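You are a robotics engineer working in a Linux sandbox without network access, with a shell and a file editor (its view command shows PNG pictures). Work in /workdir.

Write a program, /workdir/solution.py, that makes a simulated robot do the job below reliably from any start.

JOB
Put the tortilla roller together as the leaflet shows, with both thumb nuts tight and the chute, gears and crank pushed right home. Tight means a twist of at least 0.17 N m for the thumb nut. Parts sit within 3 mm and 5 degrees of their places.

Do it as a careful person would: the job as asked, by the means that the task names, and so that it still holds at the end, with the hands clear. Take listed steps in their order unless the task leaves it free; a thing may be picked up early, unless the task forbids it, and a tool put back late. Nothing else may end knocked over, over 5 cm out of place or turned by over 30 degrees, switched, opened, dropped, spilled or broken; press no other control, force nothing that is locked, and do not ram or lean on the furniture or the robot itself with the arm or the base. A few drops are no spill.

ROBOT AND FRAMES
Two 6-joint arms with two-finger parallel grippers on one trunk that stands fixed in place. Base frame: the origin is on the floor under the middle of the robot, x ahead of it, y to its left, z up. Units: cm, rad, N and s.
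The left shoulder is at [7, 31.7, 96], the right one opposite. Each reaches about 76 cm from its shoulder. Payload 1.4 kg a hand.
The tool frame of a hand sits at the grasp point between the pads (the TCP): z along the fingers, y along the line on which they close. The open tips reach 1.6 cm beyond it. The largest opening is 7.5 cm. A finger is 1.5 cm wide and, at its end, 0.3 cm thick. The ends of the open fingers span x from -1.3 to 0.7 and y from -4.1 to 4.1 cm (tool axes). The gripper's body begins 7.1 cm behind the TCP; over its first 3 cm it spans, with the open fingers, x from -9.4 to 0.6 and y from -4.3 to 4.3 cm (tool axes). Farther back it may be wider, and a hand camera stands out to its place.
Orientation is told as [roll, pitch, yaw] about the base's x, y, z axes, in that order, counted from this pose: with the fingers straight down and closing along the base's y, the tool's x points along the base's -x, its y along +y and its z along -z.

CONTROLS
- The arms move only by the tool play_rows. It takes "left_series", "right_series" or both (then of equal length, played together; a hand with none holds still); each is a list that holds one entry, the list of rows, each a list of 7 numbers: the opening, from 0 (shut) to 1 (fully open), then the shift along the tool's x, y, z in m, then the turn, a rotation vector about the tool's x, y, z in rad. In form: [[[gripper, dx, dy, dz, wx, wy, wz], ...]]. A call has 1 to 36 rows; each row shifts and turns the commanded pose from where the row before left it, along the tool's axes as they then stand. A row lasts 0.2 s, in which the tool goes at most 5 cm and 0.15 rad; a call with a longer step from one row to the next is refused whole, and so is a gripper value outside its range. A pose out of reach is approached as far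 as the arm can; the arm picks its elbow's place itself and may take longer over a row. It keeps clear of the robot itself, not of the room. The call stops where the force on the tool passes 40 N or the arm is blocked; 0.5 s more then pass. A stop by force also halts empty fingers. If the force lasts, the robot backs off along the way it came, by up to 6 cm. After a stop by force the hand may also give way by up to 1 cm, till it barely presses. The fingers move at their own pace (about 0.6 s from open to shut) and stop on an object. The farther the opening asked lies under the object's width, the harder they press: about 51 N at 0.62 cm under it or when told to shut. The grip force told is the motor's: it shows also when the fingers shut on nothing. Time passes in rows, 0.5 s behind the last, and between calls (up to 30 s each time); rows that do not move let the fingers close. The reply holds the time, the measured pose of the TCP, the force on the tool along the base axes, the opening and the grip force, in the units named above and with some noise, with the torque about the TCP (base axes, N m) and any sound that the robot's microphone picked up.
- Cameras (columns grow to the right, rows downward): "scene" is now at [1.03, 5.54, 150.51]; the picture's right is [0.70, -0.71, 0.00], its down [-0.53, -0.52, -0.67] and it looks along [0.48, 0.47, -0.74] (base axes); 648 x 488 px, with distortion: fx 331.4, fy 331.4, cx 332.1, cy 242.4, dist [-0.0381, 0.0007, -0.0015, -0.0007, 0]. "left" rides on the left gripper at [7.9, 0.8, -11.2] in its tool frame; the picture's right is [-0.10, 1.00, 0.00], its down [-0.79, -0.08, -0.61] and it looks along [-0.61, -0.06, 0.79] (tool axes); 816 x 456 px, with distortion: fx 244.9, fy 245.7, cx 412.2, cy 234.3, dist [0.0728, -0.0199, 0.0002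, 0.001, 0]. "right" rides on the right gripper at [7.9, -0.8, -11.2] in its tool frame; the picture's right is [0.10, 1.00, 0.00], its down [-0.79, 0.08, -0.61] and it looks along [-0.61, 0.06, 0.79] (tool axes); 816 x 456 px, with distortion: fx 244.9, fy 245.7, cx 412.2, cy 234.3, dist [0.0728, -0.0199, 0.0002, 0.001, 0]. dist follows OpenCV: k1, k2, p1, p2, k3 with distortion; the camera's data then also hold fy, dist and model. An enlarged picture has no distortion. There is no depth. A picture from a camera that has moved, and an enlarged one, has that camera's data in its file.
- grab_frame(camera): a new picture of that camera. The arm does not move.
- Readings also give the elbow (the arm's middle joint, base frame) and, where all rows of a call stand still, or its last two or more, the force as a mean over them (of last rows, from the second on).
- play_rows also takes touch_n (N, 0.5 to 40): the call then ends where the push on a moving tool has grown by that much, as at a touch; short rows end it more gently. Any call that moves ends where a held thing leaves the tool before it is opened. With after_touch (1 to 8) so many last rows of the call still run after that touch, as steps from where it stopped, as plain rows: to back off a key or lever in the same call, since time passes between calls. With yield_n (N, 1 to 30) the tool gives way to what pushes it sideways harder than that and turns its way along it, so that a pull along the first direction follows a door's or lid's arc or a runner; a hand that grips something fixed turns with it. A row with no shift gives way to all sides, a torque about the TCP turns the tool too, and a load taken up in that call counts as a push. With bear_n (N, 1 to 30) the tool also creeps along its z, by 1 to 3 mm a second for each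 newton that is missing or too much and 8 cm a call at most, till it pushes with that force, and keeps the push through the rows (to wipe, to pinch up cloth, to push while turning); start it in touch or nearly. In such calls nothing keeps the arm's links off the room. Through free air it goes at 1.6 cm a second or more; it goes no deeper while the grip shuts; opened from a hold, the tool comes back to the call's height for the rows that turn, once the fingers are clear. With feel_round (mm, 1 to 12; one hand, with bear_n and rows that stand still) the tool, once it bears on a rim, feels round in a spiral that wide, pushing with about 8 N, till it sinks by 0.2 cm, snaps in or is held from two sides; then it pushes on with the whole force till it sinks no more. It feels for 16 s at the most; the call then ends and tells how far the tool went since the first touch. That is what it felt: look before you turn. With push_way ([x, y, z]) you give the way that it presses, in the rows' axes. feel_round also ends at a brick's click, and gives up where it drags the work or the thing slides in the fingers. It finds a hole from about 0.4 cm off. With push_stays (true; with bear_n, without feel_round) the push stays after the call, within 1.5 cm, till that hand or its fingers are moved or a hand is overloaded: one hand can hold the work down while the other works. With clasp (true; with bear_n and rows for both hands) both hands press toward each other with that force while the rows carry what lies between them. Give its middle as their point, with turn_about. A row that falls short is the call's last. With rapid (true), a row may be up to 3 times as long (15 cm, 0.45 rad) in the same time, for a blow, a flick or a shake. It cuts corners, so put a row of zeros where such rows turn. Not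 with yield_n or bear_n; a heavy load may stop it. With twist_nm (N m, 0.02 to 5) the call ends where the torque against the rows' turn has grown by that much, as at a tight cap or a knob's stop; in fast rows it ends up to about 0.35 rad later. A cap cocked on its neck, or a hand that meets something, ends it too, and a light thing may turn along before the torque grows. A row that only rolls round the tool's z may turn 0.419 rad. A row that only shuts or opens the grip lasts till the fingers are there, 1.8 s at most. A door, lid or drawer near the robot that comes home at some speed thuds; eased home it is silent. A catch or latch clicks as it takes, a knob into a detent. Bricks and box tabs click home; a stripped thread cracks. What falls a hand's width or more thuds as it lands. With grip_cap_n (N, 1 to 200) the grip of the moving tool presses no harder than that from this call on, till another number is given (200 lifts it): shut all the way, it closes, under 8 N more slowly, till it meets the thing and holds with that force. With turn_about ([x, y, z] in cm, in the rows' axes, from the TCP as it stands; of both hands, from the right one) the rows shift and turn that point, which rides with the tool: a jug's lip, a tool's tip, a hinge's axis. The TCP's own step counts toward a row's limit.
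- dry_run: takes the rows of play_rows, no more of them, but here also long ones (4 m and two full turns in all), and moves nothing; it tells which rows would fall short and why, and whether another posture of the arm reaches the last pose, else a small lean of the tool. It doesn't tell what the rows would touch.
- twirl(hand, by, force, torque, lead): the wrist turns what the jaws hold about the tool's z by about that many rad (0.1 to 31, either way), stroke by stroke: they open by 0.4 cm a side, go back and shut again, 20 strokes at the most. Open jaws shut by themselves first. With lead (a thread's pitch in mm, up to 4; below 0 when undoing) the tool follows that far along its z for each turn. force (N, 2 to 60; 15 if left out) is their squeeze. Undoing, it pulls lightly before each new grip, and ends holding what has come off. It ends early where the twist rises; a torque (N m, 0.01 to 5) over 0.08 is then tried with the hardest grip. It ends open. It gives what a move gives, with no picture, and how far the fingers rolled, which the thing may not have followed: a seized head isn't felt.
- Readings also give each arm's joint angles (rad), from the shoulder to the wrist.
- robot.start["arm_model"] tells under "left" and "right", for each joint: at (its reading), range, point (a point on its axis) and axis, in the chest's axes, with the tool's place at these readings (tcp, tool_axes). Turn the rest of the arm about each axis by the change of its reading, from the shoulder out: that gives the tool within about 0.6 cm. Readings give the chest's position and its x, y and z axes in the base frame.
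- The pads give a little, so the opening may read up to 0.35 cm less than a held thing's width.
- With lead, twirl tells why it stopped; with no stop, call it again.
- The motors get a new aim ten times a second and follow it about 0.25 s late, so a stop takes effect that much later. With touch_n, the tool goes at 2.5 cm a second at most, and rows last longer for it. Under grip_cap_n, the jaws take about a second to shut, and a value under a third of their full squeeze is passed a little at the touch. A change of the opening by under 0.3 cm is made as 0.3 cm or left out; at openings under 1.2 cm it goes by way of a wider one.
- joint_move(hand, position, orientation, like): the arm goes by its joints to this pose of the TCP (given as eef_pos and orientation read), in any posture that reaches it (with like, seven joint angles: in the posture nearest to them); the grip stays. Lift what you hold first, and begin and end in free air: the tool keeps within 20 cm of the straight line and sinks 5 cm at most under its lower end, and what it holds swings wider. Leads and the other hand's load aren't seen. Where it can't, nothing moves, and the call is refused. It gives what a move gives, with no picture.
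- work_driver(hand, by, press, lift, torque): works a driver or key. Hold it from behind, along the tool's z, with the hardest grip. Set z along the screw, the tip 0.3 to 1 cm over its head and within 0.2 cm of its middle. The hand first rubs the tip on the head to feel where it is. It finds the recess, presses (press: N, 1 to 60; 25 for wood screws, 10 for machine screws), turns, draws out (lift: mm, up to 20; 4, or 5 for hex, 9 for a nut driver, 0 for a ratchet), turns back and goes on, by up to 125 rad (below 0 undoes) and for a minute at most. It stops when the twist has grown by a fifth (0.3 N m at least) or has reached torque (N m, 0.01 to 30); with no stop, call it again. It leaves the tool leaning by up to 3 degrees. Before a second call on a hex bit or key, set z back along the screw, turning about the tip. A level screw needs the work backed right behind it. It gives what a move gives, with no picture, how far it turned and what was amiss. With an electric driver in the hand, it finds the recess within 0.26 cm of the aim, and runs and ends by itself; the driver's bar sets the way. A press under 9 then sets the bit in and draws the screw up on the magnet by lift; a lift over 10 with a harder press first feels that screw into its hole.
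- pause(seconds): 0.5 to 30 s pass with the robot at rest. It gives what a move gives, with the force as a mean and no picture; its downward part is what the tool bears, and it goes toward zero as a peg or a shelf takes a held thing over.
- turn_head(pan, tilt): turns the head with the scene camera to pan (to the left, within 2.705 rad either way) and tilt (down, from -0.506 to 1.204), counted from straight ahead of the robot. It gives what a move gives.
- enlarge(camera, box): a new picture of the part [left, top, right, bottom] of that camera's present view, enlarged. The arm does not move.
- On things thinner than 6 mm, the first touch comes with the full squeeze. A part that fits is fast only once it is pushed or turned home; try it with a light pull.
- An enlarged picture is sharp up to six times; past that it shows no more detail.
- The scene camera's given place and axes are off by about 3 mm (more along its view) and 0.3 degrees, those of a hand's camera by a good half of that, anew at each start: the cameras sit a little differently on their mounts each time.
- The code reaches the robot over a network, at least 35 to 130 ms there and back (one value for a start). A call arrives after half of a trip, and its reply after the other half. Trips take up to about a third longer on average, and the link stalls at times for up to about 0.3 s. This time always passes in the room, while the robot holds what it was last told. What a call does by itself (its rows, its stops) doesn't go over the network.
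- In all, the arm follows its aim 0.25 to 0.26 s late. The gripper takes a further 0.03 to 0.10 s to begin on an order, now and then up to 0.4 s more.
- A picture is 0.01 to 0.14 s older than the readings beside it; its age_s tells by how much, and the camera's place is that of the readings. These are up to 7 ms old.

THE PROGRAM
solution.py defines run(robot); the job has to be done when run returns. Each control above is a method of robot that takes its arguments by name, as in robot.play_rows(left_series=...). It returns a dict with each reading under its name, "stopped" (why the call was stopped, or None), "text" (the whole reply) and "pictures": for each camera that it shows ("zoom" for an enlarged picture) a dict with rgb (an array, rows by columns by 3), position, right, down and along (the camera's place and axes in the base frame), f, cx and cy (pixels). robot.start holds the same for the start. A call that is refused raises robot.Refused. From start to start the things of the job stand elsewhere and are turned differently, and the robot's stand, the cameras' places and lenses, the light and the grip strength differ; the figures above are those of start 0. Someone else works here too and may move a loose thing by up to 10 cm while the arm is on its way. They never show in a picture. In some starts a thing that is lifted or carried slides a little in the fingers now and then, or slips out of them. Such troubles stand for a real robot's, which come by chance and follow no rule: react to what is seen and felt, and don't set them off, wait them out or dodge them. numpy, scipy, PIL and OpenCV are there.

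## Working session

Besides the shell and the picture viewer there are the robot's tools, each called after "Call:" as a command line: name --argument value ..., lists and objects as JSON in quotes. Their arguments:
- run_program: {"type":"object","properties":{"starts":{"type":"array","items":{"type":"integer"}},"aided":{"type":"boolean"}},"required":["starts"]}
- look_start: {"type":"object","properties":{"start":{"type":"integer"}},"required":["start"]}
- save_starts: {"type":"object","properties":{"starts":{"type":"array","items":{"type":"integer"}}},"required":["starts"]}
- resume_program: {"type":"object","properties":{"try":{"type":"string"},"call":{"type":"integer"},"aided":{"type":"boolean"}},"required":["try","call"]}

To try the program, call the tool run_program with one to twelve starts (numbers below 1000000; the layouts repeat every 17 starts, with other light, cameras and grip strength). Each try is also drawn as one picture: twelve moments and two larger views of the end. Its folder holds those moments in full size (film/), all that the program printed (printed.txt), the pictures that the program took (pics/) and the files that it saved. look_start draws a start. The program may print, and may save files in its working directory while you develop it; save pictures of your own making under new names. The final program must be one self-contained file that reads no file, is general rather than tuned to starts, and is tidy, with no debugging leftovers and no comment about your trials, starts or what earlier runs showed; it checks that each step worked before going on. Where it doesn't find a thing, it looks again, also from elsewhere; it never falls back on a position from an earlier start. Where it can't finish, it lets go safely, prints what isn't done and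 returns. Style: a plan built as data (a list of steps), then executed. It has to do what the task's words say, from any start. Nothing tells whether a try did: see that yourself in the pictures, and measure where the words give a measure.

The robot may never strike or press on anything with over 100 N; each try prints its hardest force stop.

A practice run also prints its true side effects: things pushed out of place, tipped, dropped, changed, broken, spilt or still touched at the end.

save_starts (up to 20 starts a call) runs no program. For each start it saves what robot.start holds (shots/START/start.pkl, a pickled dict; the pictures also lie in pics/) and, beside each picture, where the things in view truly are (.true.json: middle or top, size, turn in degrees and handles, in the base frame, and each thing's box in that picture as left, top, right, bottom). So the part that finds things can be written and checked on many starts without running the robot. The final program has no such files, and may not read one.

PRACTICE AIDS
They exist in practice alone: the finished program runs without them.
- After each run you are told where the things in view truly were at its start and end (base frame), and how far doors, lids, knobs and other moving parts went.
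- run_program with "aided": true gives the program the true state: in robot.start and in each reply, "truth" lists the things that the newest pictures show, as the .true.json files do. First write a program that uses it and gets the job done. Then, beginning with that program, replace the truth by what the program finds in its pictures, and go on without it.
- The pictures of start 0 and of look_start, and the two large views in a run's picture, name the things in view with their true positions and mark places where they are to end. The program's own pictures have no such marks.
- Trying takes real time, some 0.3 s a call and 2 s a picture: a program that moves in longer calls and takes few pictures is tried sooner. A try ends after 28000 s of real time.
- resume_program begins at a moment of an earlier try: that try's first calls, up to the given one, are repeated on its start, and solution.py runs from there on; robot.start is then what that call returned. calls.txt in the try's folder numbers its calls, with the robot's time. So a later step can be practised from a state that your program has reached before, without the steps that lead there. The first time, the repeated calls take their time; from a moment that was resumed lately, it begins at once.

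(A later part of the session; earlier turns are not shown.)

```bash
cd /workdir; wc -l src/*.py dev/*.py; cat mock.sh mk.sh log.sh; cat dev/opt.json; cat dev/full.py
```

```text
    82 src/a_geometry.py
   173 src/b_shape.py
   214 src/c_models.py
   230 src/d_vision.py
   297 src/e_arm.py
   141 src/f_room.py
   239 src/g_plan.py
   356 src/i_hands.py
   269 src/j_find.py
   397 src/k_steps.py
    96 src/z_main.py
  2450 dev/_all.py
    32 dev/bundle.py
    88 dev/core0.py
    28 dev/e1.py
    52 dev/e2.py
    18 dev/e3.py
    81 dev/full.py
    17 dev/grid.py
    32 dev/lib.py
    13 dev/ls.py
    16 dev/m_fing.py
    22 dev/m_fing2.py
    25 dev/m_frame.py
    47 dev/m_parts.py
    24 dev/m_parts2.py
    18 dev/m_parts3.py
    64 dev/mock.py
    11 dev/off.py
    20 dev/plan_view.py
   105 dev/run.py
    14 dev/t.py
    10 dev/t1.py
    16 dev/t10.py
    13 dev/t11.py
     7 dev/t12.py
    11 dev/t13.py
    13 dev/t14.py
    10 dev/t15.py
    19 dev/t16.py
     8 dev/t17.py
    24 dev/t18.py
    14 dev/t19.py
    17 dev/t2.py
    20 dev/t20.py
    11 dev/t21.py
     9 dev/t22.py
     9 dev/t23.py
    11 dev/t24.py
    20 dev/t25.py
    18 dev/t3.py
    13 dev/t30.py
    14 dev/t31.py
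    20 dev/t32.py
    16 dev/t33.py
    25 dev/t34.py
    23 dev/t35.py
    18 dev/t36.py
    15 dev/t4.py
    18 dev/t5.py
    21 dev/t6.py
    17 dev/t7.py
    10 dev/t8.py
    25 dev/t9.py
    25 dev/t_ends.py
    17 dev/t_map.py
    21 dev/x1.py
    33 dev/x10.py
    15 dev/x11.py
    25 dev/x12.py
     7 dev/x13.py
    24 dev/x14.py
    28 dev/x2.py
    14 dev/x3.py
    15 dev/x4.py
    16 dev/x5.py
    17 dev/x6.py
    41 dev/x7.py
    23 dev/x8.py
    33 dev/x9.py
    10 dev/x_h0.py
    12 dev/x_hand.py
    27 dev/x_pull.py
    17 dev/x_scale.py
  6586 total
#!/bin/bash
cd /workdir/dev; export OMP_NUM_THREADS=1 OPENBLAS_NUM_THREADS=1
python mock.py $1 0 1 2 3 4 5 6 7 8 > /tmp/m1.txt 2>&1 & python mock.py $1 9 10 11 12 13 14 15 16 > /tmp/m2.txt 2>&1; wait; cat /tmp/m1.txt /tmp/m2.txt
#!/bin/bash
# make a stub solution.py that runs dev/$1.py
cat > /workdir/solution.py <<F
import sys
sys.dont_write_bytecode=True
sys.path.insert(0,'/workdir/dev')
from $1 import run
F
#!/bin/bash
# log.sh RUN[_startK] [from-regex] [lines]  : the log from a step on
d=$(ls -d /workdir/runs/$(printf %03d ${1%%_*})_*$( [[ $1 == *_* ]] && echo "start${1##*_}") | head -1)
if [ -z "$2" ]; then grep -E '^(==|Setback| gauge| hold| entry| square|Trace)' $d/log.txt; else awk -v r="$2" '$0~r{f=1} f' $d/log.txt | head -${3:-60} | cut -c1-${4:-170}; fi
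{"setbacks":1,"verb":0,"cap":1700}
"""the whole plan with logs and snapshots"""
from run import *
import json
OPT=json.load(open('/workdir/dev/opt.json'))
_print=print
def P(*a): _print(*a,flush=True)
def snapshot(room,tag):
    link=room.link; robot=link.robot; link.robot=None; room.calls=CALLS[0]
    pics=link.readings.pop('pictures',None)
    for o in (*room.arms,room.head):
        o.lens.slopes,o.lens.paints={}, {}
    View.__getstate__=_viewstate
    pickle.dump(room,open(f"snap_{link.readings['time']:.1f}.pkl",'wb')); link.robot=robot; del View.__getstate__
    P(f"== {tag} (call {CALLS[0]}, t={link.readings['time']:.0f}, real {time.time()-T0:.0f})")
def _red(self): return (_kind,(self.name,))
def _kind(name): return next(k for k in vars(lib).values() if isinstance(k,Kind) and k.name==name)
Kind.__reduce__=_red
def _viewstate(self):
    d=dict(self.__dict__); d.update(smooth=None,tones=None,rgb=None,slopes={},paints={},blocked_by=[]); return d
def wrap_fn(owner,name,after=None,before=None):
    f=getattr(owner,name)
    def g(*a,**k):
        if before: before(*a,**k)
        r=f(*a,**k)
        if after: after(r,*a,**k)
        return r
    setattr(owner,name,g)
ROOM=[None]
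def patch(room):
    for p in room.parts: p.__dict__.setdefault('perched',False)
    for k,v in dict(toppled=set(),missed_at=collections.defaultdict(list),poor_holds=[]).items(): room.__dict__.setdefault(k,v)
    for a in room.arms: a.__dict__.setdefault('eye',np.array([7.9,.8*a.side,-11.2]))
def R(M): return rel(ROOM[0],M)
wrap_fn(lib,'attempt',before=lambda room,step,failed: snapshot(room,step.title+(' AFTER SETBACK' if failed else '')))
wrap_fn(lib,'gauge',after=lambda r,room,slot: P(f' gauge {slot.name} {r:.2f}'))
wrap_fn(lib,'read_square',after=lambda r,*a: P(f' square {wrap(r,np.pi/2)/DEG:.1f}'))
wrap_fn(lib,'end_match',after=lambda r,*a: P(f'   ends {r:.2f}'))
wrap_fn(lib,'look_for',after=lambda r,room,view,kinds,l: cv2.imwrite(f'map{CALLS[0]}.jpg',draw(view.unbounded(),room.sights(),most=500)) if kinds[0] is NUT else 0)
wrap_fn(lib,'survey',after=lambda r,room: 0)
def _hold(h,pl,arms,near=None):
    if h is None: P(' hold NONE'); return
    T=inverse(pl.room.frame)@pl.part.pose@h.same@h.grip; P(f' hold {pl.kind.name} {h.arm.name} cost={h.cost:.1f} w={h.width:.1f} p={T[:3,3].round(1)} z={T[:3,2].round(2)} y={T[:3,1].round(2)}')
wrap_fn(Planner,'hold',after=_hold)
def _entry(e,pl,c,rest_first=False):
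    if e is None: P(' entry NONE'); return
    T=inverse(pl.room.frame)@c.tool_for(e.poses[-1]); P(f' entry final={e.rest is None} cost={e.cost:.1f} p={T[:3,3].round(1)} z={T[:3,2].round(2)} y={T[:3,1].round(2)}')
wrap_fn(Planner,'entry',after=_entry)
wrap_fn(Carry,'measure',after=lambda r,c: P(f'  at {R(c.pose)}',r))
wrap_fn(Carry,'lead',after=lambda r,c,*a: P(f'  led {R(c.pose)} f={c.arm.force}'))
wrap_fn(Carry,'let_go',before=lambda c: P(f'  let go {R(c.pose)}'))
wrap_fn(Arm,'grip',after=lambda r,a,o,**k: P(f'  grip {a.opening}') if o==0 else 0)
T0=time.time()
_c=Link.call
def capped(self,control,**a):
    if self.readings['time']>OPT.get('cap',1900): raise RuntimeError('time cap')
    return _c(self,control,**a)
Link.call=capped
def run(robot):
    VERB[0]=OPT.get('verb',0)
    if robot.start['time']>0.5:
        k=os.path.basename(os.getcwd()).split('_')[1]
        f=min(sorted(glob.glob(f"/workdir/runs/*_{k}/snap_*.pkl"))[::-1],key=lambda f:abs(float(f.split('_')[-1][:-4])-robot.start['time']))
        room=pickle.load(open(f,'rb')); P('time',robot.start['time'],f)
        room.link.robot=robot; room.link.readings.update(robot.start); CALLS[0]=room.calls; P('resumed from',f)
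    else: room=Room(Link(robot))
    ROOM[0]=room
    patch(room)
    if OPT.get('exec'): exec(OPT['exec'])
    if 'until' in OPT: del lib.PLAN[OPT['until']:]
    lib.MOST_SETBACKS=OPT.get('setbacks',4)
    out=sys.stdout; sys.stdout=open('log.txt','w')
    try:
        exec(open('/workdir/dev/'+OPT['test']).read(),dict(globals(),room=room)) if OPT.get('test') else lib.work(room,robot.Refused)
        snapshot(room,'end'); free_the_hands(room)
        photo(room,moved(room.frame,FRAME_BOX*1.5),'end')
    except Exception: traceback.print_exc(file=sys.stdout)
    P({k:round(v) for k,v in SPENT.items()},'cpu',round(time.process_time()))
    pickle.dump(TIMES,open('times.pkl','wb'))
    sys.stdout.close(); sys.stdout=out
    L=open('log.txt').read().split('\n')
    print(*[l[:200] for l in L if l.startswith(('Setback','Traceback')) or 'rror' in l],*[l for l in L if l.startswith('==')][-1:],f'undone {sum(not is_done(room,s) for s in lib.PLAN)}',sep='\n')
```

```bash
cd /workdir; cat src/f_room.py src/g_plan.py
```

```text
# ---------------------------------------------------------------- the room, and ways through it

class Trouble(Exception):
    """Something went otherwise than planned."""


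class Part:
    def __init__(self, kind, pose=None):
        self.kind, self.pose, self.slot, self.perched = kind, pose, None, False

    @property
    def solids(self):
        return placed(self.kind.solids, self.pose)

    @property
    def centre(self):
        return moved(self.pose, self.kind.middle)

    def corners(self, border=0.0):
        return moved(self.pose, corners(self.kind.shape.low - border, self.kind.shape.high + border))


ROBOT_SOLIDS = [box((-20, -41, 0), (16, 41, 89)), rod(8, 89, 160, (-1, 0))]
WORKTOP = [box((-60, -26, -5), (60, 60, -0.3)), box((-80, -80, -74), (-46.4, 60, 120)), box((54, -60, -74), (90, 60, 18))]
BACKDROP = [box((-32, 0, 0), (32, 20, 32), shift(0, 14, 0) @ turn(X, -20 * DEG))]


class Room:
    """Where the frame, the parts and the arms are; `hands` are the arms that are ready for work. It also recalls
    which kinds may have toppled, where each was sought in vain, and the tool poses at which a hold has failed."""

    def __init__(self, link):
        self.link, self.head, self.arms = link, Head(link), [Arm(link, name) for name in SIDES]
        self.frame, self.board, self.leaflet = None, Part(BOARD), Part(LEAFLET)
        self.parts = [self.leaflet, self.board, *map(Part, (CHUTE, HOPPER, PLAIN, FORMING, CRANK, BAR, BAR, GEAR, GEAR, NUT, NUT))]
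        self.hands, self.carry, self.done = [], None, set()
        self.toppled, self.missed_at, self.poor_holds = set(), collections.defaultdict(list), []

    def part_in(self, slot):
        return next((part for part in self.parts if part.slot == slot.name), None)

    def ground(self, point):
        on_board = self.board.pose is not None and (np.abs(moved(inverse(self.board.pose), point))[:2] < BOARD.shape.high[:2]).all()
        return TABLE + BOARD_TOP * on_board

    def obstacles(self, arm, without=(), more=()):
        solids = ROBOT_SOLIDS + list(more)
        if self.frame is not None:
            solids = solids + placed(WORKTOP + FRAME_SOLIDS + BACKDROP * (self.leaflet.pose is None), self.frame)
        solids = solids + [solid for part in self.parts if part.pose is not None and part not in without for solid in part.solids]
        return Obstacles(solids + [solid for other in self.arms if arm not in (None, other) for solid in other.solids()])

    def sights(self, without=()):
        return [(part.kind.shape, part.pose) for part in self.parts if part.pose is not None and part not in without]

    def arm_balls(self):
        balls = [arm.silhouette(arm.angles, arm.opening) for arm in self.arms]
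        return np.vstack([centres for centres, _ in balls]), np.concatenate([radii for _, radii in balls]) + 0.25

    def scene(self, points, without=(), least=0.17):
        """A scene picture of these points that knows what stands in the way."""
        view = self.head.look(points, least)
        view.blocked_by, view.balls = self.sights(without), self.arm_balls()
        return view


def clearance(arm, angles, opening, obstacles, load=None, far=2.0, margin=0.0):
    """The least gap between the obstacles and the arm with its load (points in the tool's axes), for a stack of angles.
    All but the fingers count as thicker by the margin."""
    centres, radii = arm.balls(angles, opening)
    radii = radii + margin * (radii >= 1.4)
    least = np.minimum(*((obstacles.distance(centres[..., some, :], far + radii[some].max()) - radii[some]).min(-1)
                         for some in (radii < 1.4, radii >= 1.4)))
    if load is not None:
        tools = links(arm.side, angles)[-1]
        points = load @ np.swapaxes(tools[..., :3, :3], -1, -2) + tools[..., None, :3, 3]
        least = np.minimum(least, obstacles.distance(points, far).min(-1))
    return least


def raised(arm, angles, up, back):
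    """Joint angles with the hand higher and nearer, and leaning forward as far as the wrist needs it."""
    outward = np.array([np.cos(angles[0]), np.sin(angles[0]), 0])
    pose = shift(*(up * Z - back * outward)) @ links(arm.side, angles)[-1]
    options = angles_for(arm.side, np.array([turn(np.cross(outward, Z), lean, pose[:3, 3]) @ pose for lean in np.arange(12) * 0.08]))
    return list(options[arm.slack(options) > 0.04][:1])


def shortest(nodes, free):
    """The shortest way from the first of these joint angles to the second by free straight ways between them, or None."""
    lengths = np.linalg.norm((np.array(nodes)[:, None] - np.array(nodes)) * JOINT_LEVERS, axis=2) + 3
    proven = np.zeros(lengths.shape, bool)
    while (before := dijkstra(lengths, indices=1, return_predecessors=True)[1])[0] >= 0:
        way = [0]
        while way[-1] != 1:
            way.append(before[way[-1]])
        for a, b in zip(way, way[1:]):
            if not proven[a, b] and not free(nodes[a], nodes[b]):
                lengths[a, b] = lengths[b, a] = np.inf
                break
            proven[a, b] = proven[b, a] = True
        else:
            return [nodes[k] for k in way]
    return None


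def roam(arm, start, end, free):
    """Grows a tree of free ways from either end till the two meet. Returns the joint angles on the way between."""
    trees, chance = ([[start]], [[end]]), np.random.default_rng(0)
    for k in range(1500):
        own, other = trees[k % 2], trees[1 - k % 2]
        way = own[int(len(own) * chance.random() ** 0.5)]
        step = way[-1] + chance.normal(size=6) * chance.choice([1.5, 4, 9]) / JOINT_LEVERS
        if arm.slack(step) > 0.04 and free(way[-1], step):
            own.append(way + [step])
            for rest in (min(other, key=lambda rest: norm((rest[-1] - step) * JOINT_LEVERS)), other[-1]):
                if free(step, rest[-1]):
                    return own[-1][1:] + rest[1:]
    return []


def route(arm, start, end, opening, obstacles, load=None, gap_wanted=1.8):
    """A short list of joint angles from start to end with free straight ways between them, or None."""
    ends = np.array([start, end])
    room_at_ends = np.minimum(clearance(arm, ends, opening, obstacles, load), gap_wanted)
    centres_at_ends = arm.balls(ends, opening)[0]

    def free(a, b):
        angles = np.linspace(a, b, int(norm((b - a) * JOINT_LEVERS) / 1.2) + 3)
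        away = np.linalg.norm(arm.balls(angles, opening)[0][:, None, 0] - centres_at_ends[:, 0], axis=2)
        needed = np.minimum((room_at_ends - 0.1 - 0.3 * np.abs(room_at_ends) + 0.15 * away).min(1), gap_wanted)
        return (clearance(arm, angles, opening, obstacles, load) >= needed).all()

    nodes = list(angles_for(arm.side, links(arm.side, ends)[-1] @ shift(z=-6)))
    for angles in (start, end, (start + end) / 2):
        for up, back in ((2, 0), (5, 0), (9, 0), (14, 0), (20, 4), (2, 5), (8, 7), (14, 12), (24, 15)):
            nodes += raised(arm, angles, up, back)
    nodes = [start, end] + [angles for angles in nodes if arm.slack(angles) > 0.04 and free(angles, angles)]
    return shortest(nodes, free) or shortest(nodes + roam(arm, start, end, free), free)


# ---------------------------------------------------------------- choosing an arm and a hold

HOVER, REACH_IN, LET_GO = 4.0, 1.2, 0.7
DETOUR = 7
DOWNWARD = np.diag([-1.0, 1, -1])
RESTING_SPOTS = [(x, y) for x in range(-40, 41, 2) for y in range(-21, 8, 2)]
OFF_THE_TABLE = [box((-60, -60, 0), (60, -24.6, 12)), box((47, -60, 0), (90, 60, 12))]


class Entry:
    """A way to put a part in or down: its poses from where it hovers to where it is let go, and its price.
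    A way to put it down also tells the pose in which it comes to rest."""

    def __init__(self, poses, cost=0.0, rest=None):
        self.poses, self.cost, self.rest = np.array(poses), cost, rest


# An arm's grip on a part, told for the turn `same` that leaves the part as it is. A hold that is too skewed to
# carry the part comes with the poses through which to drag it.
Hold = collections.namedtuple('Hold', 'cost arm same grip width drag', defaults=[None])


def strain(arm, tools):
    """Joint angles for tool poses (moments last), and a price that rises near the joints' limits."""
    angles = angles_for(arm.side, tools)
    slack = arm.slack(angles).min(-1)
    return angles, np.where((slack > 0.05) & (tools[..., -1, 2, 2] < 0.1), 0.12 / np.maximum(slack, 0.05), np.inf)


def squeeze(gaps):
    return np.where(gaps > 0.04, 0.25 / (np.maximum(gaps, 0) + 0.12), np.inf)


def approach(tools):
    return np.stack([tools, tools @ shift(z=-1.5), tools @ shift(z=-HOVER), shift(z=1.5) @ tools], -3)


def pick_gaps(room, arm, part, pose, angles, widths):
    """How closely the hand passes all things on these approaches to the part at this pose."""
    floor = box((-15, -15, -2), (15, 15, 0), shift(*pose[:2, 3], moved(pose, part.kind.skin)[:, 2].min()))
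    obstacles = room.obstacles(None, [part], placed(part.kind.solids, pose) + [floor])
    return clearance(arm, angles[:, :3], widths[:, None] + REACH_IN, obstacles, margin=0.35).min(1) if len(angles) else np.zeros(0)


def squirming(kind, tools, widths):
    """The price of pinching a roller's drum askew, from which it rolls out of the fingers."""
    return 30 * tools[..., 2, 1] ** 2 * (widths > 3) * (kind in ROLLERS)


def pick_costs(room, arm, part, pose, roughly=False):
    """The price of each of the kind's grips (columns) on the part at this pose, for each of its like turns (rows)."""
    kind = part.kind
    tools = (pose @ kind.alike)[:, None] @ kind.grips
    angles, costs = strain(arm, tools[:, :, None] if roughly else approach(tools))
    if not roughly:
        reached = np.isfinite(costs)
        costs[reached] += squeeze(pick_gaps(room, arm, part, pose, angles[reached], np.broadcast_to(kind.widths, costs.shape)[reached]))
    return costs + kind.costs + squirming(kind, tools, kind.widths)


def entry_costs(room, arm, part, entry, turns, grips_, widths, roughly=False):
    """The price of the entry for each grip (columns), with the part turned in each of these ways (rows)."""
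    tools = np.moveaxis((entry.poses[:, None] @ turns)[:, :, None] @ grips_, 0, 2)
    leaving = tools[:, :, -1:] @ np.array([shift(z=z) for z in (0, -1.5, -3)])
    angles, costs = strain(arm, np.concatenate([tools, leaving], 2))
    openings = np.broadcast_to(widths[:, None] + LET_GO * (np.arange(angles.shape[2]) >= len(entry.poses)), angles.shape[:3])
    if np.isfinite(costs).any() and not roughly:
        obstacles = room.obstacles(None, [part])
        for moments, weight in ((slice(-3, -2), 1), (slice(None), 0.5)):
            left = np.isfinite(costs)
            if left.any():
                costs[left] += weight * squeeze(clearance(arm, angles[left][:, moments], openings[left][:, moments], obstacles).min(1))
    return costs + entry.cost


class Planner:
    """Finds the cheapest way to bring a part to one of its entries: at once, or by way of a free place on the table."""

    def __init__(self, room, part, entries=(), keep_free=()):
        self.room, self.part, self.kind, self.entries, self.keep_free = room, part, part.kind, entries, keep_free
        self.endings = {}

    def ending(self, arm):
        """What the cheapest entry costs with each grip."""
        if arm not in self.endings:
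            kind, costs = self.kind, np.full(len(self.kind.grips), np.inf)
            for entry in self.entries:
                costs = np.minimum(costs, entry_costs(self.room, arm, self.part, entry, kind.alike, kind.grips, kind.widths).min(0))
            self.endings[arm] = costs
        return self.endings[arm]

    def onward(self, pose, roughly):
        """What it costs to bring the part in from this pose; failing that, to lift and turn it; failing that, to drag it on."""
        goals = np.array([entry.poses[-1] for entry in self.entries] or [pose])[:, None] @ self.kind.alike
        further = 2 * DETOUR + 2 * np.linalg.norm((goals - pose)[..., :3, :3], axis=(2, 3)).min()
        lifted = min((pick_costs(self.room, arm, self.part, pose, roughly) + np.minimum(self.ending(arm), further)).min()
                     for arm in self.room.hands)
        return min(lifted, 5 * DETOUR + 0.5 * min(norm(pose[:2, 3] - (6, 30 * arm.side)) for arm in self.room.hands))

    def gaps(self, poses, flattened_to=np.inf, every=2):
        """How far the part stays from the table's edges and from all that stands on it, at these poses."""
        points = self.kind.skin[::every] @ np.swapaxes(poses[..., :3, :3], -1, -2) + poses[..., None, :3, 3]
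        points[..., 2] = TABLE + np.clip(points[..., 2] - TABLE, 0.9, flattened_to)
        more = [*self.keep_free, *placed(OFF_THE_TABLE, self.room.frame)]
        return self.room.obstacles(None, [self.part], more).distance(points, 2.0).min(-1)

    def stances(self):
        """Ways to set the part down: as it is let go, as it then rests, and the price. Parts that can roll cost more,
        and a toppled bar is let go at a lean from which it falls upright."""
        kind, rests, toppled = self.kind, self.kind.rests, self.part.pose[2, 2] < 0.7
        level_ = {GEAR: [(rests[-1], 0)] + [(rests[0] @ spin, 4) for spin in spins(X, 28)[:6:2]],
                  CRANK: [(rest, 0) for rest in rests[:2]],
                  NUT: [(rests[0], 0)] + [(rests[-1], 3)] * toppled}.get(kind, [(rests[0], 0)])
        leans = [(Y, 21), (Y, 26), (X, 55), (X, 70)] if kind is BAR and toppled else []
        return ([(rest, rest, price) for rest, price in level_]
                + [(kind.grounded(turn(axis, angle * DEG)), shift(y=-4 * axis[0]) @ rests[0], 0.05 * angle) for axis, angle in leans])

    def resting_places(self):
        """Entries that set the part down somewhere free; it costs more to cover a thing."""
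        places = np.array([self.room.frame @ shift(*spot) @ M for spot in RESTING_SPOTS for M in spins(Z, 12)])
        poses, rests, prices = zip(*((places @ pose, places @ rest, np.full(len(places), price)) for pose, rest, price in self.stances()))
        poses, rests, prices = map(np.concatenate, (poses, rests, prices))
        some = np.random.default_rng(0).permutation(len(poses))[:12000]
        some = some[self.gaps(poses[some], every=len(self.kind.skin) // 25 + 1) > 0.7][:1200]
        poses, rests, prices = poses[some], rests[some], prices[some]
        gaps = np.minimum(np.minimum(self.gaps(poses), self.gaps(rests)), self.gaps(shift(z=4) @ poses))
        prices += 2 / np.maximum(gaps, 0.1) - 1 + 3 * (self.gaps(poses, 0.9) < 0)
        return [Entry([shift(z=3) @ poses[k], poses[k]], prices[k], rests[k]) for k in np.flatnonzero(gaps > 0.7)[:700]]

    def drags(self):
        """Entries that move the part a little way, barely lifted."""
        pose, lift, steps = self.part.pose, shift(z=0.4), np.arange(-12, 13, 2)
        drop = TABLE - moved(pose, self.kind.skin)[:, 2].min()
        ends = np.array([shift(x, y, drop) @ turn(Z, yaw * DEG, self.part.centre) @ pose for x in steps for y in steps for yaw in range(-30, 31, 15)])
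        ends = ends[self.gaps(ends) > 0.7]
        ways = np.array([[lift @ between(pose, shift(z=max(-drop, 0)) @ end, share) for share in np.linspace(0, 1, 7)] + [end] for end in ends])
        ways = ways[self.gaps(ways[:, :-1]).min(1) > min(0.5, self.gaps(lift @ pose) - 0.1)] if len(ways) else ways
        return [Entry(way, 0.1 * norm(gap(pose, way[-1]) * [1, 1, 1, 10, 10, 10]), way[-1]) for way in ways]

    def best_detour(self, arm, entries, turns, grips_, widths, costs):
        """The cheapest of these entries for grips with these prices, counting what follows: (price, entry, turn, grip)."""
        rough = [(entry_costs(self.room, arm, self.part, entry, turns, grips_, widths, True) + costs).min() for entry in entries]
        rough = [price + self.onward(entry.rest, True) if np.isfinite(price) else price for price, entry in zip(rough, entries)]
        best = (np.inf, None, None, None)
        for k in np.argsort(rough)[:400]:
            if rough[k] + 2.5 >= best[0]:
                break
            prices = entry_costs(self.room, arm, self.part, entries[k], turns, grips_, widths) + costs
            if np.isfinite(prices.min()) and (price := prices.min() + self.onward(entries[k].rest, False)) < best[0]:
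                best = (price, entries[k], *np.unravel_index(prices.argmin(), prices.shape))
        return best

    def dislike(self, tools, near):
        """A price for tool poses that are turned otherwise than `near`, or are like holds that have failed."""
        prices = 0 if near is None else 8 * np.linalg.norm((tools - near)[..., :3, :3], axis=(-2, -1))
        return prices + sum(4 * np.exp(-np.linalg.norm((tools - poor) * [1.5, 1.5, 1.5, 0.3], axis=(-2, -1))) for poor in self.room.poor_holds)

    def skewed_grips(self, arm, near):
        """Searches round the usual grips for pinches that fit where those don't: their tool poses, widths and prices."""
        kind, chance, tip = self.kind, np.random.default_rng(0), 1.1
        seeds = ((self.part.pose @ kind.alike)[:, None] @ kind.grips).reshape(-1, 4, 4)
        which, skews = chance.integers(len(seeds), size=30000), chance.normal(size=(30000, 3)) * 0.35
        for spread in (0.15, 0.1, 0.05, 0.03, 0.02):
            usual, tools = seeds[which], seeds[which]
            tools[:, :3, :3] = Rotation.from_rotvec(skews).as_matrix() @ usual[:, :3, :3]
            tools[:, :3, 3] += tip * (usual - tools)[:, :3, 2]
            skew = np.arccos(np.clip((usual[:, :3, 1] * tools[:, :3, 1]).sum(1), 0.5, 1))
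            widths = (kind.widths[which % len(kind.grips)] + tip * np.sin(skew)) / np.cos(skew)
            angles, prices = strain(arm, approach(tools))
            prices += 4 * skew ** 2 + 12 * (tools - usual)[:, 2, 1] ** 2 + squirming(kind, tools, widths) + self.dislike(tools, near)
            prices[(skew > 0.85) | (widths + REACH_IN > WIDEST)] = np.inf
            reached = np.isfinite(prices)
            gaps = pick_gaps(self.room, arm, self.part, self.part.pose, angles[reached], widths[reached])
            prices[reached] += np.where(gaps > 0.04, 2 * squeeze(gaps), 100 - 20 * gaps)
            best = np.argsort(prices)[:40]
            skews = np.repeat(skews[best], 60, axis=0) + chance.normal(size=(2400, 3)) * spread
            which = np.repeat(which[best], 60)
        best = best[prices[best] < 100]
        return tools[best], widths[best], prices[best]

    def hold(self, arms, near=None):
        """The cheapest hold on the lying part, or None; with `near`, one that is turned much like this tool pose."""
        kind, pose, picks, holds = self.kind, self.part.pose, {}, []
        if self.entries and not any(np.isfinite(self.ending(arm)).any() for arm in self.room.hands):
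            raise Trouble(f'no hand can put the {kind.name} in its place')
        for arm in arms:
            picks[arm] = pick_costs(self.room, arm, self.part, pose) + self.dislike((pose @ kind.alike)[:, None] @ kind.grips, near)
            costs = picks[arm] + self.ending(arm)
            same, which = np.unravel_index(costs.argmin(), costs.shape)
            holds.append(Hold(costs.min(), arm, kind.alike[same], kind.grips[which], kind.widths[which]))
        for arm, costs in picks.items():
            if costs.min() + DETOUR + 4 < min(hold.cost for hold in holds):
                some = np.argsort(costs, axis=None)[:min(np.isfinite(costs).sum(), 60)]
                same, which = np.unravel_index(some, costs.shape)
                price, _, _, k = self.best_detour(arm, self.resting_places(), kind.alike, kind.alike[same] @ kind.grips[which],
                                                  kind.widths[which], costs.flat[some])
                if k is not None:
                    holds.append(Hold(price + DETOUR, arm, kind.alike[same[k]], kind.grips[which[k]], kind.widths[which[k]]))
        for arm in arms if np.isinf(min(hold.cost for hold in holds)) else ():
            tools, widths, costs = self.skewed_grips(arm, near)
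            if len(tools):
                price, entry, _, k = self.best_detour(arm, self.drags(), np.eye(4)[None], inverse(pose) @ tools, widths, costs)
                if k is not None:
                    holds.append(Hold(price + DETOUR, arm, np.eye(4), inverse(pose) @ tools[k], widths[k], entry.poses))
        return min((hold for hold in holds if np.isfinite(hold.cost)), key=lambda hold: hold.cost, default=None)

    def entry(self, carry, rest_first=False):
        """The cheapest entry for the part as it truly lies in the hand."""
        grip, width, turns = inverse(carry.held)[None], np.array([carry.width]), self.kind.alike
        price, entry, same = np.inf, None, None
        if not rest_first:
            prices = np.array([entry_costs(self.room, carry.arm, self.part, one, turns, grip, width)[:, 0] for one in self.entries])
            k, same = np.unravel_index(prices.argmin(), prices.shape)
            price, entry = prices.min(), self.entries[k]
        if price > DETOUR + 4:
            detour = self.best_detour(carry.arm, self.resting_places(), turns, grip, width, 0)
            if detour[0] + DETOUR < price:
                price, entry, same = detour[:3]
        if np.isinf(price):
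            raise Trouble(f'the {self.kind.name} can be brought nowhere with this grip')
        return Entry(entry.poses @ turns[same], entry.cost, None if entry.rest is None else entry.rest @ turns[same])


def viewpoints(room, arm, target, distances, gap_wanted):
    """Joint angles from which the hand's camera sees the target just past the fingers, and where the camera then is."""
    bearing = np.arctan2(target[1] - 30 * arm.side, target[0] - 6)
    turns = np.array([(bearing + swing, -lean, roll) for swing in np.arange(-3, 4) * 0.4 for lean in np.arange(0, 1.5, 0.2)
                      for roll in np.arange(-4, 5) * 0.4])
    axes = Rotation.from_euler('ZYZ', turns).as_matrix() @ DOWNWARD
    tools = np.tile(np.eye(4), (len(distances), len(axes), 1, 1))
    tools[..., :3, :3] = axes
    for k, distance in enumerate(distances):
        tools[k, :, :3, 3] = target - axes @ (arm.mount[:3, 3] + distance * np.array([-0.33, 0, 0.944]))
    angles = angles_for(arm.side, tools.reshape(-1, 4, 4))
    angles = angles[arm.slack(angles) > 0.15]
    angles = angles[clearance(arm, angles, WIDEST, room.obstacles(arm), far=gap_wanted + 1) > gap_wanted] if len(angles) else angles
    return angles, (links(arm.side, angles)[-1] @ arm.mount)[:, :3, 3]
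```

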